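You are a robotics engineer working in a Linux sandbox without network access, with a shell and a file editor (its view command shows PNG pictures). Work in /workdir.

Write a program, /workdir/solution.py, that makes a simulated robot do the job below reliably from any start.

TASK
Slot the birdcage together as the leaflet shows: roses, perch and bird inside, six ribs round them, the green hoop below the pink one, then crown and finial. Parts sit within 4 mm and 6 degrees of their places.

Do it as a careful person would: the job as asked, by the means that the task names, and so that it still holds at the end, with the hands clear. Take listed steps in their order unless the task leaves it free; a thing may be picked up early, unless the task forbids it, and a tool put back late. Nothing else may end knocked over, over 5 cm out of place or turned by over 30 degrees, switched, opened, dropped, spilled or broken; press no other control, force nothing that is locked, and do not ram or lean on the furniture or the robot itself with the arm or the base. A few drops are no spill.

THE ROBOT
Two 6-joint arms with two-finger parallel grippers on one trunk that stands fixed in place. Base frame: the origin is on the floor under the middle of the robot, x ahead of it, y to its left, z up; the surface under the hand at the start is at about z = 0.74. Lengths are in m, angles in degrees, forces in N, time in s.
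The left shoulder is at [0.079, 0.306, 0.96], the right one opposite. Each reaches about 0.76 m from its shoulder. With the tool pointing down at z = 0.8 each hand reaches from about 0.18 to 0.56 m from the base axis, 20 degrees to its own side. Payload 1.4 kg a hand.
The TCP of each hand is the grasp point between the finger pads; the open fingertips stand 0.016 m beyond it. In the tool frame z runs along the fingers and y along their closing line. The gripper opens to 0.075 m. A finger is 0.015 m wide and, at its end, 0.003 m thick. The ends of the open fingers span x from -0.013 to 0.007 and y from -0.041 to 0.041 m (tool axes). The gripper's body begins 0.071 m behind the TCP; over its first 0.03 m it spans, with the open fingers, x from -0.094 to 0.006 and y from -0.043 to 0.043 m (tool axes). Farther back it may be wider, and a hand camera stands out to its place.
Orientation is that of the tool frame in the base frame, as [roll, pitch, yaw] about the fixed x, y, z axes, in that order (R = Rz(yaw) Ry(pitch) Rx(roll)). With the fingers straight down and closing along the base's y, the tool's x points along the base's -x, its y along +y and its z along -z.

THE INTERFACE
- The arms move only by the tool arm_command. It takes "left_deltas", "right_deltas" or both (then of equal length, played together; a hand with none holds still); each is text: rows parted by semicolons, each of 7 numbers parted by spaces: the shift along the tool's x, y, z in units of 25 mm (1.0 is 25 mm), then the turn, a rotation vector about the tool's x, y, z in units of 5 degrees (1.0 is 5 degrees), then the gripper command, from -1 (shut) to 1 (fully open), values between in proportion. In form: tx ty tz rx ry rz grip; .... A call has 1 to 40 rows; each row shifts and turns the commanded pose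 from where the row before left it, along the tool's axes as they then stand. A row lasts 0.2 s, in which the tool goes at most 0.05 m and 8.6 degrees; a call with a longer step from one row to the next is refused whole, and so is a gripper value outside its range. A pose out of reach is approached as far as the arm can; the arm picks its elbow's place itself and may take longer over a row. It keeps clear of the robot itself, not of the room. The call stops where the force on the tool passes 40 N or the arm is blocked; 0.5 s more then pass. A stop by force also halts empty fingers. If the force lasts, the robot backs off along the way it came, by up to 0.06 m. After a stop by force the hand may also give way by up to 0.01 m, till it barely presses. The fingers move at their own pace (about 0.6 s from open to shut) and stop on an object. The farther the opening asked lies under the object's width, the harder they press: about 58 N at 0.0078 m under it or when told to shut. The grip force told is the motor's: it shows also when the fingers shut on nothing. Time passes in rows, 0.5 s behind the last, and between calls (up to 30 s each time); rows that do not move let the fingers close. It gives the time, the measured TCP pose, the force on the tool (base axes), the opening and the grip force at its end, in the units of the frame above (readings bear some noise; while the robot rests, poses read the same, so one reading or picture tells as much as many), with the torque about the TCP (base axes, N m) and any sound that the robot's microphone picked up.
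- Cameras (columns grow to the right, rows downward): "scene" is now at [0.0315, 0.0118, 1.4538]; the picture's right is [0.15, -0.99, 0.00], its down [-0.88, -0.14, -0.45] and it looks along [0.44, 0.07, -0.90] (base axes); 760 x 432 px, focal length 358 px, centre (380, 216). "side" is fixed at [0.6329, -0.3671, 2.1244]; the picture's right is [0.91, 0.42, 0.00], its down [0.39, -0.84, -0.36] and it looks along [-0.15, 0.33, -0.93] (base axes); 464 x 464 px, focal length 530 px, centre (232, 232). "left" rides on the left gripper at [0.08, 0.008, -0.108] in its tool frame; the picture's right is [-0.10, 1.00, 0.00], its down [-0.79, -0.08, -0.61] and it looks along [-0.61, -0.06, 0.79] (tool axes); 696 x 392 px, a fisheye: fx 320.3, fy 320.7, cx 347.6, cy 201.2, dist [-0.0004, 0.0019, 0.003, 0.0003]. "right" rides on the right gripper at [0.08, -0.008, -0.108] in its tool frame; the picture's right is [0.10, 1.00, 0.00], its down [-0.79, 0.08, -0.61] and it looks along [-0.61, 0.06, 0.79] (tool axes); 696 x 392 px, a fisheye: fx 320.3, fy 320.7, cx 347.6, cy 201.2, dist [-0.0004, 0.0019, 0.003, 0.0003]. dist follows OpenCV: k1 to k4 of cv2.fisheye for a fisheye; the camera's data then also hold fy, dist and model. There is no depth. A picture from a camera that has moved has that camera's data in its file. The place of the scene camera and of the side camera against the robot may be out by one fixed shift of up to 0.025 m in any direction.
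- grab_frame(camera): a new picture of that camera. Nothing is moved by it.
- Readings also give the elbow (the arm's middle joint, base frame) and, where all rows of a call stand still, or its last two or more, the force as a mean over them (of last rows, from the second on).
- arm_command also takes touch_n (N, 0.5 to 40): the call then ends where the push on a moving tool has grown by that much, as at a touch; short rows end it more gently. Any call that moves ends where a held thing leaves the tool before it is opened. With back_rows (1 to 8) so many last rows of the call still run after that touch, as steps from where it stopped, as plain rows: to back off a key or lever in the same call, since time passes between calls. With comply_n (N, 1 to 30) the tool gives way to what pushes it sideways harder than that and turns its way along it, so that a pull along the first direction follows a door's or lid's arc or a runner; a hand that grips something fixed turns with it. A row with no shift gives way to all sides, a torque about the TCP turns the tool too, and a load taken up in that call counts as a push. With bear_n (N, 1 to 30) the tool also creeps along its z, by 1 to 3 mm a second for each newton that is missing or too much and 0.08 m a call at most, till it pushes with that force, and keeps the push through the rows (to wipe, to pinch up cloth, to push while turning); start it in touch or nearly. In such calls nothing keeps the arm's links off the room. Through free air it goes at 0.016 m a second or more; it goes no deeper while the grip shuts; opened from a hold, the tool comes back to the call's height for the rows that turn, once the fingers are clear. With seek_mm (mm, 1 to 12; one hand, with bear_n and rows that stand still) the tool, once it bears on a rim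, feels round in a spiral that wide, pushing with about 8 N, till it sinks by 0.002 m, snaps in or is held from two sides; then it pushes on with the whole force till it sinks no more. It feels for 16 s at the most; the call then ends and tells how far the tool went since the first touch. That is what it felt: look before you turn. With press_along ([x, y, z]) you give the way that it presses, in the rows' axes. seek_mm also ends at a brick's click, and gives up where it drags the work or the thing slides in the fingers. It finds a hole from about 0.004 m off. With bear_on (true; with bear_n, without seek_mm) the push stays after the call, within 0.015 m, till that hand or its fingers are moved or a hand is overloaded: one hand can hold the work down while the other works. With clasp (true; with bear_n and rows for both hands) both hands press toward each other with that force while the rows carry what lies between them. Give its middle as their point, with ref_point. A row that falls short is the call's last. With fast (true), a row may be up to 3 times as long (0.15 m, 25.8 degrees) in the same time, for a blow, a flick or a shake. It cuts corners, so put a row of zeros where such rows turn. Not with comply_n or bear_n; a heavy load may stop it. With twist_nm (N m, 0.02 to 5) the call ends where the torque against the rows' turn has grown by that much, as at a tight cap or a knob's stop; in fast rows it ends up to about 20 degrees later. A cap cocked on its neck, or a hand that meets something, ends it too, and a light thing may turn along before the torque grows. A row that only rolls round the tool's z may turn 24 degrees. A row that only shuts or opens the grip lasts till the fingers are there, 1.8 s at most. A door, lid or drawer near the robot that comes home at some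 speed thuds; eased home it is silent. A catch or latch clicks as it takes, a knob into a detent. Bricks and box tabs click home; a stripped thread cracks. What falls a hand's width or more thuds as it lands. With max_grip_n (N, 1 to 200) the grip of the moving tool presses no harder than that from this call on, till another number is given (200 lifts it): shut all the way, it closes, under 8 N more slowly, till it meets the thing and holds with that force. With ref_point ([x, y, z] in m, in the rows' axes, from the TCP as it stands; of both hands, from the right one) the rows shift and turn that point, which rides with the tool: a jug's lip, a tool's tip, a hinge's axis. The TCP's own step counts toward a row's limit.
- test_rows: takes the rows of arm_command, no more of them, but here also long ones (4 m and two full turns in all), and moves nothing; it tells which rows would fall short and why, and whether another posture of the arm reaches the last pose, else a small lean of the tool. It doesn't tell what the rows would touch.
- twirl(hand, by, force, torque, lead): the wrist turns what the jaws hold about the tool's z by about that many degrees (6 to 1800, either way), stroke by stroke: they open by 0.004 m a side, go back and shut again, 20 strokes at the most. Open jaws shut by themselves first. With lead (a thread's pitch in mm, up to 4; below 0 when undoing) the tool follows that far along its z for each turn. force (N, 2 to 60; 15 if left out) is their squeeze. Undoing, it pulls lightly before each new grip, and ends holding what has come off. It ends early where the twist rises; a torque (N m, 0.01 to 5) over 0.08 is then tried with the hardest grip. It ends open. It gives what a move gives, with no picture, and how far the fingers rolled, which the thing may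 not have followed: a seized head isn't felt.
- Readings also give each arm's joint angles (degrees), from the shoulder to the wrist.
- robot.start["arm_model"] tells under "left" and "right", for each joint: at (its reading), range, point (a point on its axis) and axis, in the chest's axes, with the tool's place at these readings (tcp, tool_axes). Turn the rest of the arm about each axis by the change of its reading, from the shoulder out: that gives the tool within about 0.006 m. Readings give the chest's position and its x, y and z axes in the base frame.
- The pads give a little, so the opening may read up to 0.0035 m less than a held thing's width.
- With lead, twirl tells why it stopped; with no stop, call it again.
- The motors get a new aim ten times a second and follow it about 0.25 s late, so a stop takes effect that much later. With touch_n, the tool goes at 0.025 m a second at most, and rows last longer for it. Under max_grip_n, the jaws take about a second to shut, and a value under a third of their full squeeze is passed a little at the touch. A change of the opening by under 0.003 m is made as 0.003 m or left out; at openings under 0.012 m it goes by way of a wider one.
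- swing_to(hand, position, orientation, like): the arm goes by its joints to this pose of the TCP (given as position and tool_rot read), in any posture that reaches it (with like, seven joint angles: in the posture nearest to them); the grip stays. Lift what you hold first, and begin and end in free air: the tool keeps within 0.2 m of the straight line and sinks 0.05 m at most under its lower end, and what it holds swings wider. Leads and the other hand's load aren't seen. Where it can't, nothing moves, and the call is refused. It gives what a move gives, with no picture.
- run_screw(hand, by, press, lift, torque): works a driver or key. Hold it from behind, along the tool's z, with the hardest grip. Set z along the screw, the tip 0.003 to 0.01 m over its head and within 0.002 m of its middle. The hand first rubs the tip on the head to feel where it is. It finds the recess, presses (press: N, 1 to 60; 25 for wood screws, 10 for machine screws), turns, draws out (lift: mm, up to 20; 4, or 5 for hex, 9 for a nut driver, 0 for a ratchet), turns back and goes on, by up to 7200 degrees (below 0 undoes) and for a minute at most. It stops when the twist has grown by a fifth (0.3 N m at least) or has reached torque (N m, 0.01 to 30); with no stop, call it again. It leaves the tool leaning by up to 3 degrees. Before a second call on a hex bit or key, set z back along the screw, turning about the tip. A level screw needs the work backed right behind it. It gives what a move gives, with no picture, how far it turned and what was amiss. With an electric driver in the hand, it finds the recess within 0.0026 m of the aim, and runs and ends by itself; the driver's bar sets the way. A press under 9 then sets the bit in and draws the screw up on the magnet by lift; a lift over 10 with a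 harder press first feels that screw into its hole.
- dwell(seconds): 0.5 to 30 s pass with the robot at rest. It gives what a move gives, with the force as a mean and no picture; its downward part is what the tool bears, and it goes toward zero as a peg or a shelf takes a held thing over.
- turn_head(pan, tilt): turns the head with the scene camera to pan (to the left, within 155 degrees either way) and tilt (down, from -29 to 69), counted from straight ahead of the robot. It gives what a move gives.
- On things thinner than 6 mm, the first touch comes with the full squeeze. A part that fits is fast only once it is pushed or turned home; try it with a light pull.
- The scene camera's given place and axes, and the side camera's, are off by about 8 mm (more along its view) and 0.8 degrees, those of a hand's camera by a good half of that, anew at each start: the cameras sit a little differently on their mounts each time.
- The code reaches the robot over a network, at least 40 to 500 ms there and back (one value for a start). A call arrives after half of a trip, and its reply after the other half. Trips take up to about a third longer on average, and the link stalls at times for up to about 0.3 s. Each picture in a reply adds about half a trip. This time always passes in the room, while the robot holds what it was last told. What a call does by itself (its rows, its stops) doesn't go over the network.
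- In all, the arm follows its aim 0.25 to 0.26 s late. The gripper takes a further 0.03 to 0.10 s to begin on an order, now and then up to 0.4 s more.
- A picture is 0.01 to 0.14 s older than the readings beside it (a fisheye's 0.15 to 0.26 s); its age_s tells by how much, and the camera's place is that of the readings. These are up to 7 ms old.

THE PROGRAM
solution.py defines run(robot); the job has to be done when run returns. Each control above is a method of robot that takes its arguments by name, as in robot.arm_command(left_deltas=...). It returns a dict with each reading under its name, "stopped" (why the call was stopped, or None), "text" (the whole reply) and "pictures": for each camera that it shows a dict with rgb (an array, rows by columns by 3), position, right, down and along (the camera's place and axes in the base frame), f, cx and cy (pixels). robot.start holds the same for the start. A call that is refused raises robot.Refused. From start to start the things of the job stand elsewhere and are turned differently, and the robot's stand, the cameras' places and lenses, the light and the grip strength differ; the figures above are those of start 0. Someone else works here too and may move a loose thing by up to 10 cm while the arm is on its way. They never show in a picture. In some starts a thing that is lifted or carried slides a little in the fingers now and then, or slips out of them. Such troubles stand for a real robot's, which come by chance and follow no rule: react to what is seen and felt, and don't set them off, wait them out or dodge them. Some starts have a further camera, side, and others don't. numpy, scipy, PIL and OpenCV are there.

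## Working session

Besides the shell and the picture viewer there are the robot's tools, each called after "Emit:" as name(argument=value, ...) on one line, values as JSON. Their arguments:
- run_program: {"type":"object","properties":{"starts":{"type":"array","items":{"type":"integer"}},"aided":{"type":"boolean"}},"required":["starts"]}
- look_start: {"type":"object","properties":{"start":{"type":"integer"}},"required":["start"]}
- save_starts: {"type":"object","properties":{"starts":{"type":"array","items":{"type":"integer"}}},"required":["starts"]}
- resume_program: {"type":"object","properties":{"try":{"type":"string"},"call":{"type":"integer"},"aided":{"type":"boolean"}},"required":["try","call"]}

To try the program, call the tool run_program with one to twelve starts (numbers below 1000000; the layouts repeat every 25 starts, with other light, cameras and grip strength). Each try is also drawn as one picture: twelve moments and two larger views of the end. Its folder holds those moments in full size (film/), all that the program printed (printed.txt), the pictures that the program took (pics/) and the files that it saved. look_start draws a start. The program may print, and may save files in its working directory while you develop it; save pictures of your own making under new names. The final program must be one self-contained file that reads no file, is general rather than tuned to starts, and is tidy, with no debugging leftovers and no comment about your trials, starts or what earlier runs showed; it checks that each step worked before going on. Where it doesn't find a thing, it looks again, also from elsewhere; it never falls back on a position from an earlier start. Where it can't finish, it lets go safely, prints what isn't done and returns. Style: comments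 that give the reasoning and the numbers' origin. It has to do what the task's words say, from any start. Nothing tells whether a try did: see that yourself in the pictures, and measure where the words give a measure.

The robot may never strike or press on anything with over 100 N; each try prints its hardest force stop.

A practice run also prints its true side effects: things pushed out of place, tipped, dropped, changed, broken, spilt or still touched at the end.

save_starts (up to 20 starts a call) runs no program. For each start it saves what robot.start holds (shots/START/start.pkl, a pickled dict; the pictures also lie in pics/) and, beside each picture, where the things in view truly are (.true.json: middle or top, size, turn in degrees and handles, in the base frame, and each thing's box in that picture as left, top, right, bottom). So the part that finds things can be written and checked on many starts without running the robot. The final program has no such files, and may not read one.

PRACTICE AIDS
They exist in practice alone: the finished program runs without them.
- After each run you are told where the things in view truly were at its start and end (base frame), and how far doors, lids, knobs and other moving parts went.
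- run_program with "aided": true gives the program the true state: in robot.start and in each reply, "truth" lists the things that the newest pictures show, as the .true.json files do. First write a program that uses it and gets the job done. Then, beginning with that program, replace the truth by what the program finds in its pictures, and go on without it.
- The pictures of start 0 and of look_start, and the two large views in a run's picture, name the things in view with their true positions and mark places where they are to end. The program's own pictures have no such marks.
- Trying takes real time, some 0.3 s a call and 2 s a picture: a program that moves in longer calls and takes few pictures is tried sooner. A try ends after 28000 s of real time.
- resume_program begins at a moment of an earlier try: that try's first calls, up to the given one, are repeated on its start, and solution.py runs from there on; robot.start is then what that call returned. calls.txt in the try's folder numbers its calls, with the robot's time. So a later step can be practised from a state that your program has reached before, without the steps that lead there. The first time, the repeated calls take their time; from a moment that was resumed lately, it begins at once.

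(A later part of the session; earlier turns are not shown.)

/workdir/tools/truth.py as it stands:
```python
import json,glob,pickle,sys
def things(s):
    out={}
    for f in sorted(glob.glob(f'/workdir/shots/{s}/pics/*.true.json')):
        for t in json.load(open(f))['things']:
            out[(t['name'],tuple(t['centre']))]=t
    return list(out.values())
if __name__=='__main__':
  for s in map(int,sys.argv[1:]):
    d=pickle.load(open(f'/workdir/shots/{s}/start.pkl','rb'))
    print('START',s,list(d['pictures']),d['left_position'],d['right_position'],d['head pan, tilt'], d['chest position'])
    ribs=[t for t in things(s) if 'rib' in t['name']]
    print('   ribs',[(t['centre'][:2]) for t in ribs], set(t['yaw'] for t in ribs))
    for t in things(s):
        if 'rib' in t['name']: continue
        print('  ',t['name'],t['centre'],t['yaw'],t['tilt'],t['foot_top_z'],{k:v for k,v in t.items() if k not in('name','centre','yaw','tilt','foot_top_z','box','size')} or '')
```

```bash
cd /workdir; for s in 6 7 8; do echo == $s; grep -v "^ *\(look\|travel\|send\)" runs/011_start$s/log.txt | cut -c1-170 | head -70; done | head -230
```

```text
== 6
   12 board [435.5 -25.5 746. ] tilt 0.0 yaw -2.1
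   12   search None
   45      #1 arm l 2  F [2. 0. 1.] w 74.9/0N 
   52      #2 arm r 8  F [ 2. -0.  0.] w 74.9/0N 
   57      #3 shot 1 l [-5.1  1.6 -5.5 -0.2  0.5  0. ] 
   63      #4 shot 2 r [-11.8   4.3  -1.6   0.3  -0.1  -0.2] 
   67      #5 shot 3 s  
  101    =search lost []
  101 FILL 0 rose [state 5] t=18
  124   pick rose at [-79.7 135.6   8.1] tilt 0.0 yaw 0.0: r w27 @[-2, 0, 16] 40/45/r-6 open 45 c1.3
  187      #6 arm r 20  F [ 1. -1.  1.] w 44.9/0N 
  191      #7 shot 4 r [ 0.3 -2.9 -3.4 -0.5  0.2  0.3] 
  194    =sight True [-79.1 135.8   8.3] tilt 0.7 yaw -1.2
  202      #8 arm r 1  F [-1. -1. -0.] w 44.9/0N 
  207      #9 arm r 8 {'touch_n': 10} F [-0. -1.  1.] w 44.9/0N 
  211      #10 arm r 1  F [-1. -1.  0.] w 27.3/58N 
  215      #11 arm r 4  F [ 1. -0. -1.] w 27.3/58N 
  218      #12 shot 5 r [ 0.2 -0.9 -1.1 -0.1  0.  -0. ] 
  219    =measure sup 0.67 dP [-0.7 -0.  -1.2  0.2  2.  -0.1] [-80.  135.4  36.7] tilt 2.2 yaw 0.0
  219   pass_on  [state 12] t=66
  219   insert r w27 @[-2, -2, 15] 42/-30/r-7 open 45 c1.9
  239      #13 arm r 12  F [-2. -4. -0.] w 27.3/58N 
  254      #14 arm l 13  F [-0.  1.  1.] w 74.9/0N 
  254    =watch True 60/-60/r-9 [-85. 187. 118.]
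  257      #15 shot 6 r [-1.6  2.4  2.   0.2  0.1  0.3] 
  262      #16 shot 7 l [ 0.8  4.2 -5.   0.1  0.3  0.3] 
  262    =measure sup 0.81 dP [-0.2  0.1  0.6  0.   1.5  0.1] tip [-0.2  3.8] h 22.6 lean [1.  1.3]
  271      #17 arm r 4 {'touch_n': 10} F [ 1. -0. -0.] w 27.3/58N 
  274      #18 arm r 1  F [0. 0. 0.] w 27.3/58N 
  276      #19 arm r 1  F [ 0. -1.  0.] w 27.3/58N 
  279      #20 shot 8 r [ 2.  -2.4 -0.1 -0.  -0.  -0.3] 
  284      #21 shot 9 l [ 0.1 -0.1  0.4 -0.1 -0.1  0. ] 
  284    =measure sup 0.81 dP [-0.  -0.   0.2  0.2  0.4 -0.1] tip [ 1.2 -2.2] h 9.6 lean [-0.1  0.5]
  290      #22 arm r 1 {'touch_n': 10} F [ 1.  1. -1.] w 27.3/58N 
  293      #23 arm r 1  F [-0. -0. -1.] w 27.3/57N 
  296      #24 shot 10 r [-0.2 -0.1 -0.5 -0.   0.  -0. ] 
  300      #25 shot 11 l [-0.  -0.   0.1 -0.  -0.   0. ] 
  300    =measure sup 0.82 dP [-0.3  0.   0.2 -0.1 -1.2  0.3] tip [ 0.4 -0.5] h 9.0 lean [-0.4 -1. ]
  308      #26 arm r 6 {'touch_n': 10} F [-1. -2.  1.] w 27.3/58N 
  312      #27 shot 12 r [ 0.1  0.4  0.4  0.  -0.   0. ] 
  316      #28 shot 13 l [-0. -0.  0. -0. -0.  0.] 
  316    =measure sup 0.84 dP [ 0.2  0.  -0.1 -0.3  0.6  0.3] tip [0.2 0.1] h 0.1 lean [ 0.3 -0.8]
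  322      #29 arm r 1  F [ 1. -0. -0.] w 45.2/0N 
  324      #30 arm r 4  F [ 1.  0. -1.] w 45.2/0N 
  327      #31 shot 14 r [-0.2 -0.4 -0.3 -0.1  0.  -0.1] 
  331      #32 shot 15 l [ 0.  0.  0. -0. -0. -0.] 
  332    =verify rose off [0.8 0.3]
  332 FILL 1 rose [state 32] t=94
  345   pick rose at [-203.2    7.4    7.9] tilt 0.0 yaw 0.0: r w27 @[-2, 0, 17] 0/0/r0 open 45 c1.2
  373      #33 arm r 8  F [ 1.  2. -0.] w 45.2/0N 
  376      #34 shot 16 r [ 1.5 -1.2 -0.7 -0.4 -0.1 -0. ] 
  376    =sight True [-203.     7.6    7.9] tilt 0.1 yaw -0.0
  380      #35 arm r 1  F [1. 1. 0.] w 45.2/0N 
  385      #36 arm r 8 {'touch_n': 10} F [0. 1. 0.] w 45.2/0N 
  387      #37 arm r 1  F [-0. -0.  0.] w 45.2/0N 
  393      #38 arm r 1  F [-0.  0.  1.] w 27.3/58N 
  398      #39 arm r 4  F [ 1.  1. -2.] w 27.3/58N 
  401      #40 shot 17 r [ 0.1  0.5  0.   0.   0.  -0.1] 
  402    =measure sup 0.69 dP [ 0.7 -0.   0.3 -0.1  1.4  0. ] [-203.9    8.3   36.3] tilt 1.5 yaw 0.0
  402   pass_on  [state 40] t=118
  402   insert r w27 @[-2, 0, 18] 1/114/r0 open 45 c1.6
  422      #41 arm r 17  F [-1. -1.  2.] w 27.3/58N 
  431      #42 arm l 4  F [-2.  1. -0.] w 74.9/0N 
  431    =watch True 48/-60/r-7 [-76. 120. 156.]
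  434      #43 shot 18 r [ 1.1 -0.1  1.3  0.  -0.1 -0. ] 
  439      #44 shot 19 l [-1.4  0.  -0.2  0.2 -0.2  0.1] 
  439    =measure sup 0.78 dP [ 0.4  0.1 -0.8  0.1  0.3 -0. ] tip [ 2.5 -0.4] h 22.8 lean [ 0.  -0.3]
  445      #45 arm r 4 {'touch_n': 10} F [0. 0. 1.] w 27.3/58N 
  447      #46 arm r 1  F [-0.  0. -0.] w 27.3/58N 
  450      #47 arm r 1  F [-3. -2.  0.] w 27.3/58N 
== 7
   13 board [ 438.1 -131.1  746. ] tilt 0.0 yaw -0.2
   13   search None
   48      #1 arm l 2  F [-2. -0. -1.] w 75.0/0N 
   55      #2 arm r 8  F [ 1. -1. -0.] w 75.0/0N 
   59      #3 shot 1 l [-0.   1.2 -1.4  0.5  0.3  0.1] 
   65      #4 shot 2 r [-0.8  2.6 -0.7  0.7 -0.5 -0. ] 
   70      #5 shot 3 s  
  106    =search lost []
  106 FILL 0 rose [state 5] t=17
  125   pick rose at [-164.1  346.2    8. ] tilt 0.0 yaw 0.0: r w27 @[-2, 0, 16] 40/75/r-6 open 45 c1.2
  191      #6 arm r 23  F [ 1. -0.  0.] w 45.0/0N 
  195      #7 shot 4 r [ 0.9 -6.1 -2.8 -0.6  0.2  0.3] 
  197    =sight True [-163.7  346.6    8.2] tilt 1.8 yaw -0.2
  204      #8 arm r 1  F [ 0. -3.  1.] w 45.0/0N 
  209      #9 arm r 8 {'touch_n': 10} F [-1. -4.  1.] w 45.0/0N 
  214      #10 arm r 1  F [-0. -0.  1.] w 26.4/53N 
  220      #11 arm r 4  F [ 1.  0. -2.] w 26.4/53N 
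  222      #12 shot 5 r [-0.4 -0.1 -1.9 -0.1  0.  -0. ] 
  223    =measure sup 0.60 dP [-0.   0.  -1.3  0.1  3.4 -0. ] [-164.3  345.5   35.1] tilt 3.6 yaw -0.1
  223   pass_on  [state 12] t=64
  224   insert r w27 @[0, -2, 15] 43/60/r-7 open 45 c1.9
  253      #13 arm r 19  F [ 0. -1.  0.] w 26.4/53N 
  274      #14 arm l 18  F [ 2. -2.  0.] w 75.0/0N 
  274    =watch True 12/-120/r-2 [-63. 104. 166.]
  277      #15 shot 6 r [ 1.5 -0.3 -1.8 -0.   0.   0.1] 
  283      #16 shot 7 l [ 8.8  4.5 -0.7  0.8 -0.3 -0.1] 
  283    =measure sup 0.82 dP [ 0.1  0.  -0.1  0.1  0.7 -0.1] tip [ 2.5 -1.6] h 19.6 lean [-0.9  0.4]
  291      #17 arm r 2 {'touch_n': 10} F [-0.  0.  2.] w 26.4/53N 
  294      #18 arm r 1  F [-0.  0.  0.] w 26.4/53N 
  296      #19 arm r 1  F [-1.  0.  1.] w 26.4/53N 
  298      #20 shot 8 r [ 0.5 -0.8 -0.2 -0.   0.  -0.1] 
  302      #21 shot 9 l [ 0.1 -0.2  0.3 -0.  -0.   0. ] 
  302    =measure sup 0.81 dP [-0.1 -0.  -0.   0.   0.4  0.1] tip [-0.1 -0.4] h 10.3 lean [-0.3  0.2]
  312      #22 arm r 7 {'touch_n': 10} F [ 0. -1.  0.] w 26.4/52N 
  316      #23 shot 10 r [ 0.1 -0.  -0.  -0.  -0.  -0. ] 
  319      #24 shot 11 l [ 0.  -0.1  0.1 -0.  -0.   0. ] 
  319    =measure sup 0.84 dP [ 0.2  0.  -0.2  0.   0.3 -0. ] tip [-0.6 -0.5] h 1.2 lean [-0.5  0.4]
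  324      #25 arm r 1  F [1. 0. 1.] w 45.3/0N 
  327      #26 arm r 4  F [ 0. -0. -0.] w 45.3/0N 
  330      #27 shot 12 r [ 0.1  0.6 -0.4 -0.   0.   0.1] 
  334      #28 shot 13 l [ 0.  -0.1  0.  -0.  -0.  -0. ] 
  334    =verify rose off [0.5 1.2]
  334 FILL 1 rose [state 28] t=90
  346   pick rose at [-113.9  155.8    8. ] tilt 0.0 yaw 0.0: l w27 @[-2, 0, 16] 40/-60/r-6 open 45 c1.3
  375      #29 arm l 13  F [ 0. -0.  1.] w 45.0/0N 
  377      #30 shot 14 l [ 0.3  0.  -1.5  0.1 -0.1 -0.1] 
  379    =sight True [-113.9  155.3    8.7] tilt 1.5 yaw 0.0
  385      #31 arm l 1  F [0. 2. 0.] w 45.0/0N 
  389      #32 arm l 8 {'touch_n': 10} F [-0.  1. -0.] w 45.0/0N 
  391      #33 arm l 1  F [-0.  0. -1.] w 45.0/0N 
  394      #34 arm l 1  F [0. 1. 0.] w 27.0/52N 
  398      #35 arm l 4  F [ 0. -1. -2.] w 27.0/53N 
  400      #36 shot 15 l [ 0.3  1.2 -1.1  0.   0.1  0.2] 
  400    =measure sup 0.74 dP [-0.4 -0.7 -0.8  1.2  2.8 -0.8] [-112.7  154.9   38.5] tilt 3.3 yaw 0.0
  400   pass_on  [state 36] t=114
  401   insert l w27 @[-1, 3, 15] 43/-28/r-7 open 45 c2.3
  414      #37 arm r 11  F [ 0.  0. -0.] w 45.3/0N 
  424      #38 arm l 7  F [-2.  3.  1.] w 27.0/53N 
  437      #39 arm r 13  F [-3. -0.  1.] w 45.3/0N 
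  437    =watch True 24/75/r-4 [  90. -104.  158.]
  440      #40 shot 16 l [-3.  -2.1  0.2  0.1  0.1 -0.4] 
  444      #41 shot 17 r [-0.6 -0.2  1.5  0.  -0.2  0.2] 
  444    =measure sup 0.84 dP [-0.3  0.1  0.5  0.2  0.4 -0.3] tip [-1. -1.] h 20.9 lean [-0.2  0.9]
  449      #42 arm l 3 {'touch_n': 10} F [1. 0. 1.] w 27.0/53N 
  451      #43 arm l 1  F [0. 0. 1.] w 27.0/53N 
  454      #44 arm l 1  F [ 2. -2. -1.] w 27.0/53N 
  456      #45 shot 18 l [ 1.8  1.4 -0.3  0.   0.   0.3] 
  459      #46 shot 19 r [ 0.   0.1 -0.1  0.   0.  -0. ] 
  459    =measure sup 0.80 dP [ 0.1  0.  -0.  -0.1  1.2  0.2] tip [1.3 2. ] h 9.7 lean [0.9 0.7]
  463      #47 arm l 1 {'touch_n': 10} F [ 2. -1. -1.] w 27.0/54N 
== 8
   12 board [485.2 -78.7 746. ] tilt 0.0 yaw -0.3
   12   search None
   46      #1 arm l 4  F [0. 0. 0.] w 75.0/0N 
   54      #2 arm r 8  F [ 1. -1.  1.] w 75.0/0N 
   59      #3 shot 1 l [-0.5  0.5  1.4  0.5 -0.   0.1] 
   66      #4 shot 2 r [-6.2  3.3 -1.4  0.2  0.1 -0.3] 
   72      #5 shot 3 s  
  105    =search lost []
  105 FILL 0 rose [state 5] t=18
  121   pick rose at [-82.9 205.6   8.1] tilt 0.0 yaw 0.0: l w27 @[-2, 0, 16] 40/0/r-6 open 45 c1.2
  171      #6 arm l 12  F [ 1.  0. -0.] w 45.1/0N 
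  175      #7 shot 4 l [-4.   1.9  1.4  0.1 -0.1 -0.1] 
  177    =sight True [-83.  205.2   8.8] tilt 1.9 yaw -0.0
  186      #8 arm l 1  F [-2.  2.  1.] w 45.1/0N 
  192      #9 arm l 8 {'touch_n': 10} F [-1.  0.  1.] w 45.1/0N 
  196      #10 arm l 1  F [-2.  1.  0.] w 27.2/53N 
  200      #11 arm l 4  F [-1.  1. -1.] w 27.2/53N 
  204      #12 shot 5 l [-0.9 -1.1 -0.4  0.  -0.  -0.2] 
  205    =measure sup 0.59 dP [ 0.   0.7 -0.8 -1.3  2.7  1. ] [-84.6 205.1  37.4] tilt 3.3 yaw -0.1
  205   pass_on  [state 12] t=62
  206   insert l w27 @[-1, 0, 17] 43/-16/r-7 open 45 c1.7
  226      #13 arm l 8  F [-2.  2. -0.] w 27.0/53N 
  246      #14 arm r 16  F [ 1. -0.  1.] w 75.0/0N 
  246    =watch True 60/90/r-9 [  8. -59. 100.]
  252      #15 shot 6 l [ 0.3  0.2  1.2  0.1 -0.1  0.1] 
  258      #16 shot 7 r [ 2.  -2.4 -0.7 -0.3  0.2 -0.1] 
  258    =measure sup 0.80 dP [-0.9 -0.1  1.5  0.3 -1.1 -0.3] tip [1.5 0.5] h 22.5 lean [-0.7 -1. ]
  267      #17 arm l 4 {'touch_n': 10} F [-1.  1.  1.] w 27.0/53N 
  271      #18 arm l 1  F [-1.  1.  0.] w 27.0/53N 
  275      #19 arm l 1  F [-0.  0.  0.] w 27.0/53N 
  278      #20 shot 8 l [ 0.4  0.4  0.1  0.  -0.  -0. ] 
  283      #21 shot 9 r [-0.   0.1 -0.   0.   0.  -0. ] 
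  283    =measure sup 0.82 dP [ 0.1 -0.  -0.1  0.1  0.4 -0.2] tip [ 0.4 -0.3] h 10.4 lean [-0.2  0.4]
  294      #22 arm l 7 {'touch_n': 10} F [-2.  2.  3.] w 27.0/53N 
  299      #23 shot 10 l [ 0.1  0.2  0.3 -0.  -0.  -0. ] 
  306      #24 shot 11 r [-0.1  0.1 -0.   0.   0.  -0. ] 
  307    =measure sup 0.69 dP [-0.2 -0.1 -0.2  0.2  0.1 -0.1] tip [ 0.1 -0.5] h -0.0 lean [-0.3  0.6]
  321      #25 arm l 1  F [-1.  1.  1.] w 45.1/0N 
  325      #26 arm l 4  F [ 2. -1. -0.] w 45.1/0N 
  328      #27 shot 12 l [-0.3  0.2 -0.8  0.   0.1 -0.1] 
  333      #28 shot 13 r [-0.  0. -0.  0.  0. -0.] 
  333    =verify rose off [0.6 1.1]
  333 FILL 1 rose [state 28] t=92
  342   pick rose at [-145.5  266.5    8.1] tilt 0.0 yaw 0.0: l w27 @[-2, 0, 16] 40/45/r-6 open 45 c1.2
  364      #29 arm l 10  F [ 0. -1. -2.] w 45.1/0N 
  368      #30 shot 14 l [ 0.2 -1.1  0.2 -0.  -0.1 -0.2] 
  368    =sight True [-144.9  266.     8.2] tilt 1.3 yaw 0.0
  372      #31 arm l 1  F [ 0.  1. -0.] w 45.1/0N 
  377      #32 arm l 8 {'touch_n': 10} F [-0. -0.  1.] w 45.1/0N 
  379      #33 arm l 1  F [-0. -1. -1.] w 45.1/0N 
  384      #34 arm l 1  F [-0.  1.  0.] w 26.9/53N 
  388      #35 arm l 4  F [ 1. -2. -1.] w 26.9/54N 
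  391      #36 shot 15 l [ 0.5  0.3  0.2 -0.  -0.1  0.2] 
  391    =measure sup 0.70 dP [ 0.7  0.1 -1.  -0.3  3.6  0. ] [-144.3  264.4   37.9] tilt 3.5 yaw 0.2
  391   pass_on  [state 36] t=115
  392   insert l w27 @[-1, -2, 15] 43/-30/r-7 open 45 c1.9
  408      #37 arm r 16  F [2. 0. 1.] w 75.0/0N 
  423      #38 arm l 14  F [-4.  4. -0.] w 26.9/53N 
  439      #39 arm r 14  F [-4. -0.  0.] w 75.0/0N 
  439    =watch True 36/75/r-6 [  86. -127.  145.]
  443      #40 shot 16 l [-0.6  0.3 -1.1  0.1 -0.  -0. ] 
  448      #41 shot 17 r [-0.8  0.5  0.5  0.1 -0.   0. ] 
  448    =measure sup 0.85 dP [ 0.3  0.1 -0.5 -0.1  0.5 -0.4] tip [-4.9 -3.3] h 19.0 lean [0.2 0.7]
  454      #42 arm l 3 {'touch_n': 10} F [ 2. -1.  1.] w 26.9/53N 
  457      #43 arm l 1  F [-2.  1.  0.] w 26.9/53N 
  460      #44 arm l 1  F [ 2. -1. -0.] w 26.9/53N 
  463      #45 shot 18 l [ 0.2  0.4 -0.3  0.   0.   0. ] 
  466      #46 shot 19 r [-0.  -0.1 -0.1 -0.   0.  -0. ] 
  467    =measure sup 0.83 dP [ 0.  -0.  -0.1 -0.1 -0.  -0.1] tip [-0.1  0.4] h 10.6 lean [-0.1 -0.2]
  475      #47 arm l 7 {'touch_n': 10} F [1. 0. 0.] w 26.9/53N 
```

```bash
cd /workdir; for s in 6 8; do echo == $s; awk '/FILL 3/{f=1} f' runs/011_start$s/log.txt | grep -v " shot " | cut -c1-175 | awk '!/arm [lr] [0-9]+  F/ || /thud/' | head -75; done
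```

```text
== 6
  643 FILL 3 perch [state 77] t=191
  667   pick perch at [-176.1 -322.8    9.3] tilt 91.4 yaw -168.4: r w16 @[-4, 0, 47] 21/-168/r4 open 34 c2.5
  732    =sight True [-176.7 -320.9    9.2] tilt 94.3 yaw -153.7
  743      #81 arm r 8 {'touch_n': 10} F [2. 1. 4.] w 33.9/0N 
  760    =measure sup 0.99 dP [-0.5  0.3 -0.1  0.8  0.2  0.2] [-177.7 -320.2   37.1] tilt 94.6 yaw -159.0
  760   pass_on  [state 84] t=230
  761   insert r w16 @[-7, 0, 46] 73/46/r-10 open 34 c3.0
  805    =watch True 37/-45/r-6 [-70.  58. 153.]
  816    =measure sup 0.86 dP [-0.  -0.2  0.1 -0.2 -1.5 -0.2] tip [ 0.4 -1.8] h 20.0 lean [ 1.  -0.9]
  823      #89 arm r 2 {'touch_n': 10} F [-0. -0.  1.] w 14.8/58N 
  836    =measure sup 0.86 dP [ 0.   0.1  0.2 -0.1 -1.1  0.3] tip [-0.1  0.3] h 12.0 lean [ 1.  -0.3]
  848      #93 arm r 8 {'touch_n': 10} F [-2. -2.  4.] w 14.8/58N 
  858    =measure sup 0.89 dP [ 0.6  0.1 -0.3 -0.5 -0.7  0.1] tip [-0.   0.4] h -1.0 lean [ 1.8 -0.9]
  880    =verify perch off [1.1 0.2]
  880 FILL 4 bird [state 99] t=252
  885   pick bird at [-229.1 -110.8    4.2] tilt 81.8 yaw 153.1: l w3 @[-24, 5, 18] 7/-172/r1 open 21 c3.2
  926    =sight True [-227.9 -111.    -2.1] tilt 84.1 yaw 153.5
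  930   pick bird at [-227.9 -111.    -2.1] tilt 84.1 yaw 153.5: r w3 @[-23, 6, 17] 5/158/r1 open 21 c6.7
  980    =sight True [-225.8 -109.9   -5.6] tilt 73.9 yaw 158.4
  981 PRINT Trying again, as neither hand can get at the bird
  983 PRINT Trying again, as neither hand can get at the bird
  984 PRINT Trying again, as neither hand can get at the bird
  986 PRINT Trying again, as neither hand can get at the bird
  988 PRINT Trying again, as neither hand can get at the bird
  989 PRINT Trying again, as neither hand can get at the bird
  991 PRINT Trying again, as neither hand can get at the bird
  992 PRINT Trying again, as neither hand can get at the bird
  993 PRINT Trying again, as neither hand can get at the bird
  995 PRINT Trying again, as neither hand can get at the bird
  997 PRINT Trying again, as neither hand can get at the bird
  998 PRINT Trying again, as neither hand can get at the bird
 1000 PRINT Trying again, as neither hand can get at the bird
 1001 PRINT Trying again, as neither hand can get at the bird
 1061 PRINT Not in place: bird, rib, rib, rib, rib, rib, rib, green hoop, pink hoop, crown, finial
== 8
  696 FILL 3 perch [state 78] t=205
  712   pick perch at [-210.8  193.8    9.4] tilt 92.8 yaw 91.9: r w14 @[4, 0, 25] 15/12/r0 open 32 c2.4
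  791    =sight True [-211.   194.     8.8] tilt 92.2 yaw 84.8
  801      #83 arm r 8 {'touch_n': 10} F [-1.  1.  1.] w 31.6/0N 
  821      #85 arm r 4  F [ 1. -1. -0.] w 11.4/53N  heard: thud, thud
  825    =measure sup 0.93 dP [-0.9  0.1  0.8 -0.   1.5 -0. ] [-211.9  194.2   35.9] tilt 90.8 yaw 97.3
  825   pass_on  [state 86] t=245
  844   set_down r w14 @[-3, -1, 27] 16/-12/r-1 open 32 c5.4
  916    =measure sup 0.91 dP [-0.3 -0.3  0.2  0.3 -0.4  0.4] [-71.3 126.8  26.7] tilt 92.9 yaw 55.5
  925      #89 arm r 6 {'touch_n': 10} F [-0. -0.  0.] w 11.4/53N 
  945    =sight True [-74.4 127.3   8.6] tilt 90.9 yaw 33.6
  966   pick perch at [-74.4 127.3   8.6] tilt 90.9 yaw 62.0: l w16 @[-4, 0, 47] 21/62/r4 open 34 c2.9
 1045    =sight True [-74.8 127.    8.8] tilt 93.5 yaw 47.8
 1059      #97 arm l 8 {'touch_n': 10} F [-1.  0.  1.] w 33.8/0N 
 1107    =measure sup 0.96 dP [ 1.4  0.   0.6 -0.7  0.8 -0.1] [-74.2 128.6  33.6] tilt 94.0 yaw 54.6
 1107   pass_on  [state 102] t=314
 1107   insert l w16 @[-6, 0, 46] 73/-61/r-10 open 34 c1.7
 1162    =watch True 24/1/r-4 [-25. -76. 123.]
 1172    =measure sup 0.90 dP [ 0.   0.   0.  -2.  -2.8 -0.7] tip [0.8 1.5] h 22.1 lean [-2.5 -1. ]
 1181      #107 arm l 2 {'touch_n': 10} F [-1.  1.  1.] w 14.8/54N 
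 1199    =measure sup 0.85 dP [-0.2 -0.   0.2 -0.  -0.3  0. ] tip [ 0.6 -0.3] h 11.7 lean [-0.1  0.1]
 1212      #112 arm l 7 {'touch_n': 10} F [0. 0. 2.] w 14.8/53N 
 1225    =measure sup 0.89 dP [ 0.5 -0.   0.2 -1.7 -0.3 -0.7] tip [0.1 0.3] h -1.2 lean [-0.3  0.1]
 1250    =verify perch off [1.4 0.4]
 1250 FILL 4 bird [state 118] t=342
 1253   pick bird at [-212.9    0.5   21. ] tilt 133.9 yaw 176.7: l w12 @[0, 5, -6] 15/-71/r-2 open 30 c2.0
 1296    =sight True [-213.1   -1.9   18.1] tilt 136.5 yaw 171.6
 1319      #123 arm l 8 {'touch_n': 10} F [1. 1. 2.] w 29.8/0N 
 1323      #124 arm l 1  F [ 2. -1. -1.] w 0.0/41N  heard: thud
 1327      #125 arm l 1  F [ 0. -1.  0.] w 29.9/0N  heard: thud
 1331 PRINT Trying again, as the fingers shut to 0 mm on the bird
 1333   pick bird at [-213.1   -1.9   18.1] tilt 136.5 yaw 171.6: l w12 @[0, 5, -6] 16/-97/r-3 open 30 c2.0
 1349    =sight False [-213.1   -1.9   18.1] tilt 136.5 yaw 171.6
 1349 PRINT Trying again, as the bird is no longer where it was
 1349   search bird
 1565    =search lost ['bird']
 1565 PRINT Trying again, as no bird is to be found
 1565   search bird
 1763    =search lost ['bird']
 1763 PRINT Trying again, as no bird is to be found
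 1763   search bird
 1952    =search lost ['bird']
 1952 PRINT Trying again, as no bird is to be found
 1952   search bird
 2137    =search lost ['bird']
 2137 PRINT Trying again, as no bird is to be found
 2137   search bird
 2332    =search lost ['bird']
 2332 PRINT Trying again, as no bird is to be found
 2332   search bird
 2523    =search lost ['bird']
 2523 PRINT Trying again, as no bird is to be found
 2523   search bird
 2709    =search lost ['bird']
 2709 PRINT Trying again, as no bird is to be found
 2709   search bird
 2881    =search lost ['bird']
 2881 PRINT Trying again, as no bird is to be found
 2881   search bird
 3060    =search lost ['bird']
 3060 PRINT Trying again, as no bird is to be found
 3060   search bird
 3278    =search lost ['bird']
 3278 PRINT Trying again, as no bird is to be found
 3278   search bird
 3473    =search lost ['bird']
 3473 PRINT Trying again, as no bird is to be found
 3473   search bird
 3633    =search lost ['bird']
 3633 PRINT Trying again, as no bird is to be found
 3633   search bird
 3788    =search lost ['bird']
 3788 PRINT Trying again, as no bird is to be found
 3788   search bird
 3942    =search lost ['bird']
```

```bash
cd /workdir; python3 tools/truth.py $(seq 0 24) | grep -v "hoop\|ribs\|leaflet\|mat\|floor" | cut -c1-130 | awk '/START/{printf "\n%s %s:", $1,$2; next} {gsub(/[\[\],]/,""); printf " | %s", $0}' | tr -s ' ' | cut -c1-420
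```

```text
START 0: | small pink rose 0.307 0.44 0.762 -162.0 0 0.746 0.779 | small pink rose 0.27 0.39 0.762 -127.0 0 0.746 0.779 | small pink rose 0.215 0.01 0.756 21.0 0 0.74 0.773 | gilt perch 0.324 0.262 0.754 129.0 91 0.743 0.766 | blue wooden bird 0.298 -0.102 0.757 -2.0 105 0.74 0.774 | gilt crown 0.234 -0.194 0.756 -17.0 0 0.746 0.767 | white finial 0.202 -0.137 0.76 63.0 0 0.74 0.78 | teal craft board 0.4 0.07 0.753 -
START 1: | small pink rose 0.348 0.15 0.762 143.0 0 0.746 0.779 | small pink rose 0.25 -0.008 0.756 -30.0 0 0.74 0.773 | small pink rose 0.255 0.076 0.749 -118.0 61 0.724 0.775 | gilt perch 0.29 -0.045 0.755 0.0 91 0.742 0.767 | blue wooden bird 0.313 -0.271 0.757 52.0 105 0.74 0.774 | gilt crown 0.29 -0.33 0.756 -160.0 0 0.746 0.767 | white finial 0.282 -0.098 0.766 -122.0 0 0.746 0.786 | teal craft board 0.45 -0.08
START 2: | small pink rose 0.309 0.199 0.762 151.0 0 0.746 0.779 | small pink rose 0.226 0.013 0.762 175.0 0 0.746 0.779 | small pink rose 0.224 0.137 0.762 0.0 0 0.746 0.779 | gilt perch 0.304 0.106 0.755 10.0 91 0.743 0.767 | blue wooden bird 0.233 -0.208 0.757 96.0 105 0.74 0.774 | gilt crown 0.211 -0.326 0.755 -160.0 10 0.739 0.771 | white finial 0.231 -0.063 0.766 87.0 0 0.746 0.786 | teal craft board 0.4 -0.08 
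START 3: | small pink rose 0.311 0.127 0.756 103.0 0 0.74 0.773 | small pink rose 0.316 -0.12 0.756 129.0 0 0.74 0.773 | small pink rose 0.337 0.224 0.762 -9.0 0 0.746 0.779 | gilt perch 0.33 0.016 0.755 29.0 91 0.745 0.765 | blue wooden bird 0.416 0.136 0.757 -144.0 116 0.735 0.78 | gilt crown 0.328 -0.328 0.756 -51.0 0 0.746 0.767 | white finial 0.31 -0.232 0.76 -180.0 0 0.74 0.78 | teal craft board 0.5 -0.08 0.753
START 4: | small pink rose 0.311 0.209 0.756 -24.0 0 0.74 0.773 | small pink rose 0.427 0.138 0.762 95.0 0 0.746 0.779 | small pink rose 0.306 -0.158 0.756 118.0 0 0.74 0.773 | gilt perch 0.355 0.206 0.755 -32.0 91 0.745 0.764 | blue wooden bird 0.37 -0.09 0.771 -70.0 0 0.75 0.792 | gilt crown 0.325 0.032 0.756 51.0 0 0.746 0.767 | white finial 0.391 -0.338 0.766 177.0 0 0.746 0.786 | teal craft board 0.5 -0.03 0.753
START 5: | small pink rose 0.21 -0.071 0.756 -51.0 0 0.74 0.773 | small pink rose 0.283 0.196 0.762 73.0 0 0.746 0.779 | small pink rose 0.213 0.14 0.756 47.0 0 0.74 0.773 | gilt perch 0.264 0.272 0.755 120.0 91 0.743 0.767 | blue wooden bird 0.329 -0.205 0.757 56.0 116 0.735 0.78 | gilt crown 0.224 -0.195 0.756 -149.0 0 0.746 0.767 | white finial 0.259 -0.285 0.766 145.0 0 0.746 0.786 | teal craft board 0.4 -0.03 0.
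START 6: | small pink rose 0.203 0.039 0.756 146.0 0 0.74 0.773 | small pink rose 0.231 -0.023 0.762 1.0 0 0.746 0.779 | small pink rose 0.355 0.105 0.762 163.0 0 0.746 0.779 | gilt perch 0.278 -0.349 0.755 101.0 91 0.745 0.764 | blue wooden bird 0.211 -0.13 0.752 153.0 84 0.73 0.774 | gilt crown 0.215 -0.273 0.756 -57.0 11 0.738 0.774 | white finial 0.243 -0.179 0.766 -22.0 0 0.746 0.786 
START 7: | small pink rose 0.271 0.216 0.762 178.0 0 0.746 0.779 | small pink rose 0.205 -0.059 0.749 -29.0 61 0.726 0.772 | small pink rose 0.321 0.025 0.762 82.0 0 0.746 0.779 | gilt perch 0.228 0.05 0.755 178.0 91 0.745 0.765 | blue wooden bird 0.326 -0.382 0.757 156.0 105 0.74 0.774 | gilt crown 0.229 -0.267 0.756 40.0 0 0.746 0.767 | white finial 0.23 -0.127 0.766 -168.0 0 0.746 0.786 | teal craft board 0.4 -0.1
START 8: | small pink rose 0.402 0.125 0.762 24.0 0 0.746 0.779 | small pink rose 0.256 0.18 0.756 -161.0 0 0.74 0.773 | small pink rose 0.339 0.185 0.762 25.0 0 0.746 0.779 | gilt perch 0.274 0.094 0.755 2.0 91 0.743 0.767 | blue wooden bird 0.273 -0.071 0.758 177.0 135 0.733 0.783 | gilt crown 0.276 -0.292 0.756 -34.0 0 0.746 0.767 | white finial 0.272 0.056 0.766 -177.0 0 0.746 0.786 | teal craft board 0.45 -0.08 
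START 9: | small pink rose 0.226 -0.058 0.762 90.0 0 0.746 0.779 | small pink rose 0.207 0.13 0.756 26.0 0 0.74 0.773 | small pink rose 0.214 -0.215 0.756 -173.0 0 0.74 0.773 | gilt perch 0.216 -0.263 0.752 98.0 81 0.736 0.768 | blue wooden bird 0.321 0.088 0.757 34.0 116 0.735 0.78 | gilt crown 0.278 -0.369 0.756 53.0 0 0.746 0.767 | white finial 0.207 -0.3 0.76 20.0 0 0.74 0.78 
START 10: | small pink rose 0.262 0.138 0.756 105.0 0 0.74 0.773 | small pink rose 0.278 0.062 0.762 115.0 0 0.746 0.779 | small pink rose 0.359 0.166 0.762 33.0 0 0.746 0.779 | gilt perch 0.286 0.228 0.755 -162.0 91 0.743 0.766 | blue wooden bird 0.364 0.099 0.757 -97.0 105 0.74 0.774 | gilt crown 0.339 -0.286 0.756 59.0 0 0.746 0.767 | white finial 0.25 -0.129 0.748 56.0 90 0.737 0.759 | teal craft board 0.45 -0.08
START 11: | small pink rose 0.248 0.233 0.755 65.0 61 0.73 0.781 | small pink rose 0.205 0.073 0.749 68.0 61 0.724 0.775 | small pink rose 0.298 0.287 0.762 -122.0 0 0.746 0.779 | gilt perch 0.273 0.33 0.755 -97.0 91 0.745 0.765 | blue wooden bird 0.201 -0.045 0.75 -68.0 76 0.728 0.773 | gilt crown 0.244 -0.178 0.756 28.0 0 0.746 0.767 | white finial 0.265 -0.25 0.766 48.0 0 0.746 0.786 | teal craft board 0.4 0.02 0.
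START 12: | small pink rose 0.349 0.069 0.762 -106.0 0 0.746 0.779 | small pink rose 0.274 0.139 0.762 143.0 0 0.746 0.779 | small pink rose 0.227 0.105 0.755 -115.0 60 0.73 0.781 | gilt perch 0.292 0.082 0.755 -107.0 91 0.745 0.764 | blue wooden bird 0.29 -0.432 0.757 43.0 105 0.74 0.774 | gilt crown 0.292 -0.309 0.756 -132.0 0 0.746 0.767 | white finial 0.214 -0.215 0.76 -157.0 0 0.74 0.78 | teal craft board 0.4 -0
START 13: | small pink rose 0.423 0.005 0.762 -2.0 0 0.746 0.779 | small pink rose 0.347 0.186 0.762 98.0 0 0.746 0.779 | small pink rose 0.295 0.182 0.762 -130.0 0 0.746 0.779 | gilt perch 0.262 -0.048 0.751 87.0 83 0.738 0.764 | blue wooden bird 0.316 0.133 0.757 132.0 105 0.74 0.774 | gilt crown 0.284 -0.401 0.756 -31.0 0 0.746 0.767 | white finial 0.287 -0.115 0.766 -4.0 0 0.746 0.786 | teal craft board 0.45 -0.1
START 14: | small pink rose 0.262 0.174 0.762 155.0 0 0.746 0.779 | small pink rose 0.374 0.045 0.762 -170.0 0 0.746 0.779 | small pink rose 0.227 -0.072 0.762 -89.0 0 0.746 0.779 | gilt perch 0.21 -0.003 0.751 79.0 83 0.739 0.764 | blue wooden bird 0.238 -0.196 0.756 -10.0 88 0.738 0.774 | gilt crown 0.217 -0.343 0.756 159.0 12 0.738 0.774 | white finial 0.297 -0.287 0.766 29.0 0 0.746 0.786 | teal craft board 0.4 -
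START 15: | small pink rose 0.31 -0.222 0.756 158.0 0 0.74 0.773 | small pink rose 0.338 0.02 0.762 163.0 0 0.746 0.779 | small pink rose 0.353 0.158 0.762 -123.0 0 0.746 0.779 | gilt perch 0.331 -0.152 0.755 155.0 91 0.745 0.764 | blue wooden bird 0.299 -0.041 0.751 17.0 91 0.733 0.769 | gilt crown 0.322 -0.312 0.756 58.0 0 0.746 0.767 | white finial 0.405 -0.37 0.766 113.0 0 0.746 0.786 | teal craft board 0.5 -0.08
START 16: | small pink rose 0.211 -0.063 0.756 -56.0 0 0.74 0.773 | small pink rose 0.225 0.118 0.762 -90.0 0 0.746 0.779 | small pink rose 0.232 -0.124 0.762 -156.0 0 0.746 0.779 | gilt perch 0.269 0.268 0.755 -8.0 91 0.745 0.765 | blue wooden bird 0.192 -0.23 0.751 -17.0 105 0.734 0.768 | gilt crown 0.236 -0.28 0.756 -137.0 0 0.746 0.767 | white finial 0.254 -0.2 0.754 12.0 90 0.744 0.764 | teal craft board 0.4 -0.
START 17: | small pink rose 0.28 0.134 0.762 -135.0 0 0.746 0.779 | small pink rose 0.307 0.214 0.762 -35.0 0 0.746 0.779 | small pink rose 0.272 -0.011 0.762 123.0 0 0.746 0.779 | gilt perch 0.37 0.117 0.755 87.0 91 0.741 0.768 | blue wooden bird 0.429 0.144 0.757 91.0 105 0.74 0.774 | gilt crown 0.301 -0.215 0.756 2.0 0 0.746 0.767 | white finial 0.303 -0.296 0.766 -85.0 0 0.746 0.786 | teal craft board 0.45 -0.03 
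START 18: | small pink rose 0.318 0.238 0.762 -180.0 0 0.746 0.779 | small pink rose 0.333 0.187 0.762 119.0 0 0.746 0.779 | small pink rose 0.264 -0.185 0.756 9.0 0 0.74 0.773 | gilt perch 0.292 0.004 0.755 6.0 91 0.742 0.767 | blue wooden bird 0.341 -0.306 0.757 5.0 105 0.74 0.774 | gilt crown 0.265 -0.282 0.756 -82.0 12 0.739 0.772 | white finial 0.271 0.074 0.766 40.0 0 0.746 0.786 | teal craft board 0.45 -0.03 0
START 19: | small pink rose 0.325 0.101 0.762 119.0 0 0.746 0.779 | small pink rose 0.324 0.053 0.762 9.0 0 0.746 0.779 | small pink rose 0.322 0.178 0.762 -63.0 0 0.746 0.779 | gilt perch 0.304 -0.083 0.751 106.0 83 0.738 0.764 | blue wooden bird 0.353 -0.226 0.757 59.0 105 0.74 0.774 | gilt crown 0.374 -0.287 0.756 140.0 0 0.746 0.767 | white finial 0.327 -0.021 0.766 90.0 0 0.746 0.786 | teal craft board 0.5 0.02 
START 20: | small pink rose 0.214 -0.015 0.756 -57.0 0 0.74 0.773 | small pink rose 0.203 0.058 0.756 92.0 0 0.74 0.773 | small pink rose 0.212 -0.171 0.756 -3.0 0 0.74 0.773 | gilt perch 0.23 0.192 0.755 -7.0 91 0.745 0.764 | blue wooden bird 0.27 -0.14 0.771 -70.0 0 0.75 0.792 | gilt crown 0.232 -0.273 0.756 28.0 0 0.746 0.767 | white finial 0.213 -0.349 0.76 142.0 0 0.74 0.78 
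START 21: | small pink rose 0.288 0.306 0.762 -160.0 0 0.746 0.779 | small pink rose 0.265 0.208 0.762 71.0 0 0.746 0.779 | small pink rose 0.326 0.101 0.762 -65.0 0 0.746 0.779 | gilt perch 0.242 0.138 0.754 -180.0 91 0.743 0.766 | blue wooden bird 0.204 -0.107 0.749 3.0 75 0.728 0.771 | gilt crown 0.287 -0.265 0.756 78.0 0 0.746 0.767 | white finial 0.289 -0.35 0.766 156.0 0 0.746 0.786 | teal craft board 0.4 -0.03
START 22: | small pink rose 0.212 0.01 0.756 9.0 0 0.74 0.773 | small pink rose 0.325 0.066 0.762 -129.0 0 0.746 0.779 | small pink rose 0.238 0.168 0.762 -32.0 0 0.746 0.779 | gilt perch 0.312 -0.267 0.754 -171.0 91 0.743 0.766 | blue wooden bird 0.24 -0.275 0.756 146.0 76 0.734 0.779 | gilt crown 0.302 -0.45 0.756 -160.0 0 0.746 0.767 | white finial 0.311 -0.311 0.766 -79.0 0 0.746 0.786 
START 23: | small pink rose 0.294 0.287 0.762 -32.0 0 0.746 0.779 | small pink rose 0.201 -0.001 0.756 -5.0 0 0.74 0.773 | small pink rose 0.271 0.022 0.765 119.0 0 0.749 0.782 | gilt perch 0.321 0.217 0.755 -118.0 91 0.742 0.767 | blue wooden bird 0.202 -0.198 0.75 -27.0 76 0.728 0.773 | gilt crown 0.274 -0.251 0.756 63.0 0 0.746 0.767 | white finial 0.227 0.174 0.766 72.0 0 0.746 0.786 | teal craft board 0.4 0.02 0
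START 24: | small pink rose 0.346 0.018 0.762 25.0 0 0.746 0.779 | small pink rose 0.458 0.078 0.762 -115.0 0 0.746 0.779 | small pink rose 0.33 -0.076 0.762 -3.0 0 0.746 0.779 | gilt perch 0.306 -0.213 0.751 54.0 83 0.736 0.766 | blue wooden bird 0.312 -0.123 0.751 -114.0 103 0.734 0.768 | gilt crown 0.384 -0.307 0.756 -95.0 0 0.746 0.767 | white finial 0.343 -0.369 0.766 162.0 0 0.746 0.786 | teal craft board 0.5 -
```

```bash
cd /workdir; awk '/FILL 3/{f=1} /FILL 6/{f=0} f' runs/011_start4/log.txt | grep -v " shot " | cut -c1-165 | awk '!/arm [lr] [0-9]+  F/ || /thud/' | sed "s/{'touch_n': 10}/T/" | head -120
```

```text
  617 FILL 3 perch [state 76] t=183
  626   pick perch at [-168.9  252.9    9.3] tilt 91.5 yaw 57.3: l w16 @[-4, 0, 47] 22/57/r4 open 26 c3.9
  666    =sight False [-168.9  252.9    9.3] tilt 91.5 yaw 57.3
  666 PRINT Trying again, as the perch is no longer where it was
  666   search perch
  701    =search lost []
  709   pick perch at [-141.   337.5    8.4] tilt 89.0 yaw -108.3: l w16 @[-4, 0, 47] 19/72/r3 open 34 c2.1
  741    =sight True [-141.8  338.2    9.1] tilt 93.2 yaw 62.0
  753      #87 arm l 8 T F [-0. -1.  5.] w 34.3/0N 
  775    =measure sup 0.99 dP [ 1.7  0.1 -0.5 -0.6  1.6  0.1] [-140.6  339.5   36.9] tilt 94.8 yaw 71.0
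  775   pass_on  [state 90] t=233
  784   set_down l w16 @[-6, 0, 47] 18/45/r3 open 34 c2.1
  835    =measure sup 0.98 dP [ 0.   0.   0.2 -0.9 -0.2 -0.2] [-86.7 107.   26.8] tilt 93.1 yaw 19.1
  845      #93 arm l 6 T F [ 0. -1. -0.] w 14.4/60N 
  857    =sight True [-88.7 110.   10.1] tilt 94.8 yaw 17.5
  869   pick perch at [-88.7 110.   10.1] tilt 94.8 yaw 43.8: l w14 @[4, 0, 25] 5/44/r-1 open 32 c2.7
  920    =sight True [-88.1 110.7   8.1] tilt 91.9 yaw 49.7
  930      #100 arm l 8 T F [-0. -1.  0.] w 31.6/0N 
  941    =measure sup 0.98 dP [-0.9  0.1  0.   0.4  0.6 -0.4] [-88.3 111.4  34.9] tilt 91.2 yaw 26.0
  941   pass_on  [state 103] t=280
  953   set_down l w14 @[-4, 0, 26] 5/50/r-1 open 32 c1.7
  990    =measure sup 0.98 dP [-0.  -0.   0.   0.1  0.   0. ] [-85.2 110.2  26. ] tilt 91.5 yaw 32.4
  998      #106 arm l 6 T F [0. 0. 1.] w 11.3/60N 
 1010    =sight True [-79.9 103.3   8.5] tilt 90.8 yaw 44.9
 1018   pick perch at [-79.9 103.3   8.5] tilt 90.8 yaw 43.0: l w16 @[-4, 0, 47] 21/43/r4 open 34 c2.6
 1057    =sight True [-80.3 103.    8.8] tilt 93.6 yaw 28.7
 1073      #113 arm l 8 T F [-0.  1.  3.] w 35.1/0N 
 1095    =measure sup 0.97 dP [ 0.5  0.6 -0.9 -0.7  0.8  0.7] [-80.1 103.9  35.6] tilt 94.5 yaw 41.8
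 1095   pass_on  [state 116] t=321
 1095   insert l w16 @[-7, 0, 47] 73/-61/r-10 open 34 c1.9
 1146    =watch True 36/30/r-6 [-87. -41. 152.]
 1155    =measure sup 0.90 dP [ 0.  -0.2  0.1 -1.  -1.9 -0.7] tip [0.8 2.8] h 22.3 lean [-1.8 -0.8]
 1163      #121 arm l 3 T F [-2.  1.  0.] w 14.8/60N 
 1178    =measure sup 0.87 dP [ 0.  -0.  -0.2 -1.7  0.1 -0.6] tip [-0.2  1.2] h 10.6 lean [0.2 0.2]
 1184      #126 arm l 1 T F [ 0. -0. -1.] w 14.8/60N 
 1194    =measure sup 0.86 dP [ 0.2  0.  -0.1  0.3  0.4  0.2] tip [-0.2  0.7] h 11.8 lean [0.5 0.1]
 1208      #130 arm l 7 T F [-0.  1.  5.] w 14.8/60N 
 1219    =measure sup 0.84 dP [ 0.8 -0.2 -3.4  0.2  3.3 -0.1] tip [ 1.4 -0.6] h 8.8 lean [2.1 0.6]
 1242      #134 arm l 2 T F [ 1. -0.  0.] w 14.4/60N 
 1256    =measure sup 0.86 dP [-0.1  0.   1.   0.7 -0.1  0.3] tip [-0.   0.3] h 10.5 lean [0.  0.1]
 1266      #140 arm l 1 T F [ 0.  0. -0.] w 14.4/60N 
 1282    =measure sup 0.88 dP [ 0.3  0.1 -0.4 -0.   0.4  0.1] tip [-1.4  0.3] h 12.6 lean [0.4 0. ]
 1288      #145 arm l 1 T F [-0. -0.  0.] w 14.4/60N 
 1304    =measure sup 0.89 dP [-0.1 -0.   0.2 -1.3  0.1 -0.4] tip [0.9 0.1] h 13.0 lean [-0.  -0.1]
 1320      #150 arm l 8 T F [0. 1. 0.] w 14.4/60N 
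 1331    =measure sup 0.85 dP [-1.8 -0.5  3.5  0.3 -4.1 -0.7] tip [ 5.1 -8.7] h 9.1 lean [-5.1 -2.8]
 1356      #154 arm l 4 T F [ 1. -1. -1.] w 14.4/60N 
 1375    =measure sup 0.88 dP [ 1.5  0.5 -2.2 -0.   2.2  0.8] tip [-1.9  2.6] h 11.0 lean [2.6 0.8]
 1382      #159 arm l 2 T F [-1. -0.  1.] w 14.4/60N 
 1394    =measure sup 0.87 dP [ 0.  -0.   0.1  0.2  0.1  0. ] tip [ 0.8 -1.3] h 12.2 lean [-0.1 -0. ]
 1413      #163 arm l 8 T F [-4.  3.  6.] w 14.4/60N 
 1424    =measure sup 0.80 dP [ 1.1 -0.  -4.   0.1  3.5 -0. ] tip [ 1. -2.] h 9.5 lean [1.5 0.5]
 1444      #167 arm l 2 T F [ 3. -4. -1.] w 14.4/60N 
 1465    =measure sup 0.84 dP [-0.5 -0.1  1.7  0.1 -1.6 -0.2] tip [0.4 1.5] h 9.4 lean [-1.3 -0. ]
 1475      #173 arm l 1 T F [-0.  1. -0.] w 14.4/60N 
 1490    =measure sup 0.85 dP [ 0.1  0.1  0.  -0.1  0.1  0.1] tip [1.  0.6] h 13.2 lean [ 0.2 -0.1]
 1502      #178 arm l 8 T F [-1.  1.  0.] w 14.4/61N 
 1511    =measure sup 0.88 dP [ 0.6 -0.1 -0.2  0.5 -0.2 -0. ] tip [0.4 0.5] h -0.8 lean [-0.1  0.2]
 1526    =verify perch off [1.3 0.2]
 1526 FILL 4 bird [state 184] t=394
 1528   pick bird at [-163.8  -60.3   11.9] tilt 2.4 yaw -69.9: l w14 @[10, -1, 29] 47/-49/r-7 open 32 c2.1
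 1555    =sight True [-163.2  -61.9   11.3] tilt 1.6 yaw -70.0
 1564      #189 arm l 8 T F [-1.  2.  0.] w 31.6/0N 
 1581    =measure sup 0.83 dP [ 0.2 -1.4 -1.5  1.3  2.2 -2.4] [-164.4  -60.    38.6] tilt 2.7 yaw -69.1
 1581   pass_on  [state 192] t=412
 1581   insert l w14 @[10, -1, 29] 48/-47/r-7 open 32 c1.0
 1614    =watch True 48/45/r-7 [-87. -75. 184.]
 1622    =measure sup 0.79 dP [ 0.4 -0.2 -0.8  0.8  1.4 -0.2] tip [-0.8  3.1] h 20.1 lean [0.3 1.4 0.4]
 1629      #197 arm l 3 T F [ 1. -0.  1.] w 12.1/60N 
 1642    =measure sup 0.79 dP [ 0.  -0.1 -0.   0.   0.1 -0.3] tip [-0.3 -0.5] h 10.0 lean [ 0.   0.3 -0.1]
 1655      #202 arm l 7 T F [-1. -0.  2.] w 12.1/60N 
 1665    =measure sup 0.79 dP [-0.4 -0.2  0.4  0.6 -0.5 -0.1] tip [ 0.3 -1.6] h -0.1 lean [-0.8  0.1 -0.6]
 1685    =verify bird off [0.9 1.7]
 1685 FILL 5 rib [state 208] t=433
 1687   pick rib at [-14.  374.8  20.1] tilt 0.1 yaw -179.9: l w4 @[3, 0, 74] 75/0/r-10 open 22.0 c1.8
 1710    =sight True [-14.6 374.9  20.3] tilt 0.0 yaw 179.3
 1717      #211 arm l 8 T F [-1.  1.  2.] w 22.2/0N 
 1733    =measure sup 0.75 dP [0.4 0.4 0.  0.3 0.  0.4] [-15.6 374.6  49.1] tilt 0.3 yaw 178.9
 1733   pass_on  [state 214] t=449
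 1734   hand_over giver 75/-80/r-10 [-140.   35.  124.] taker r w4 @[-8, 0, 120] 45/99/r-7 open 22 c2.2 c5.9
 1779    =measure sup 0.79 dP [-0.6 -0.3  2.1  0.1 -1.  -0.2] [-137.5   21.3   50.4] tilt 1.1 yaw 99.2
 1790      #219 arm r 8 T F [-0. -0.  1.] w 21.8/0N 
 1812    =measure sup 0.87 dP [-0.4  0.1 -0.4 -0.3  0.  -0.1] [-137.2   20.4   50.8] tilt 1.1 yaw 99.1
 1832   pass_on  [state 225] t=473
 1832   insert r w4 @[-8, 0, 120] 45/30/r-7 open 22 c0.9
 1871    =watch True 48/-75/r-7 [-80.  96. 125.]
 1879    =measure sup 0.80 dP [-2.  -0.   1.2 -0.1 -0.8 -0.3] tip [0.9 1.3] h 29.3 lean [ 0.1 -0.7  0.6]
 1887      #230 arm r 2 T F [2. 0. 0.] w 3.1/60N 
 1901    =measure sup 0.77 dP [ 0.3 -0.2  0.1 -0.2 -0.  -0.4] tip [ 0.8 -1.1] h 20.1 lean [-0.1 -0.1  0.2]
 1907      #235 arm r 1 T F [-2. -1.  0.] w 3.1/60N 
 1917    =measure sup 0.78 dP [-0. -0.  0. -0.  0. -0.] tip [ 0.4 -0.7] h 20.7 lean [-0.1 -0.   0. ]
 1938      #239 arm r 12 T F [-5. -2.  3.] w 3.1/60N 
 1948    =measure sup 0.80 dP [ 0.  -0.  -0.2 -0.  -0.  -0.1] tip [ 0.4 -0. ] h -0.0 lean [ 0.  -0.   0.1]
 1974    =verify rib off [0.3 0.3]
```

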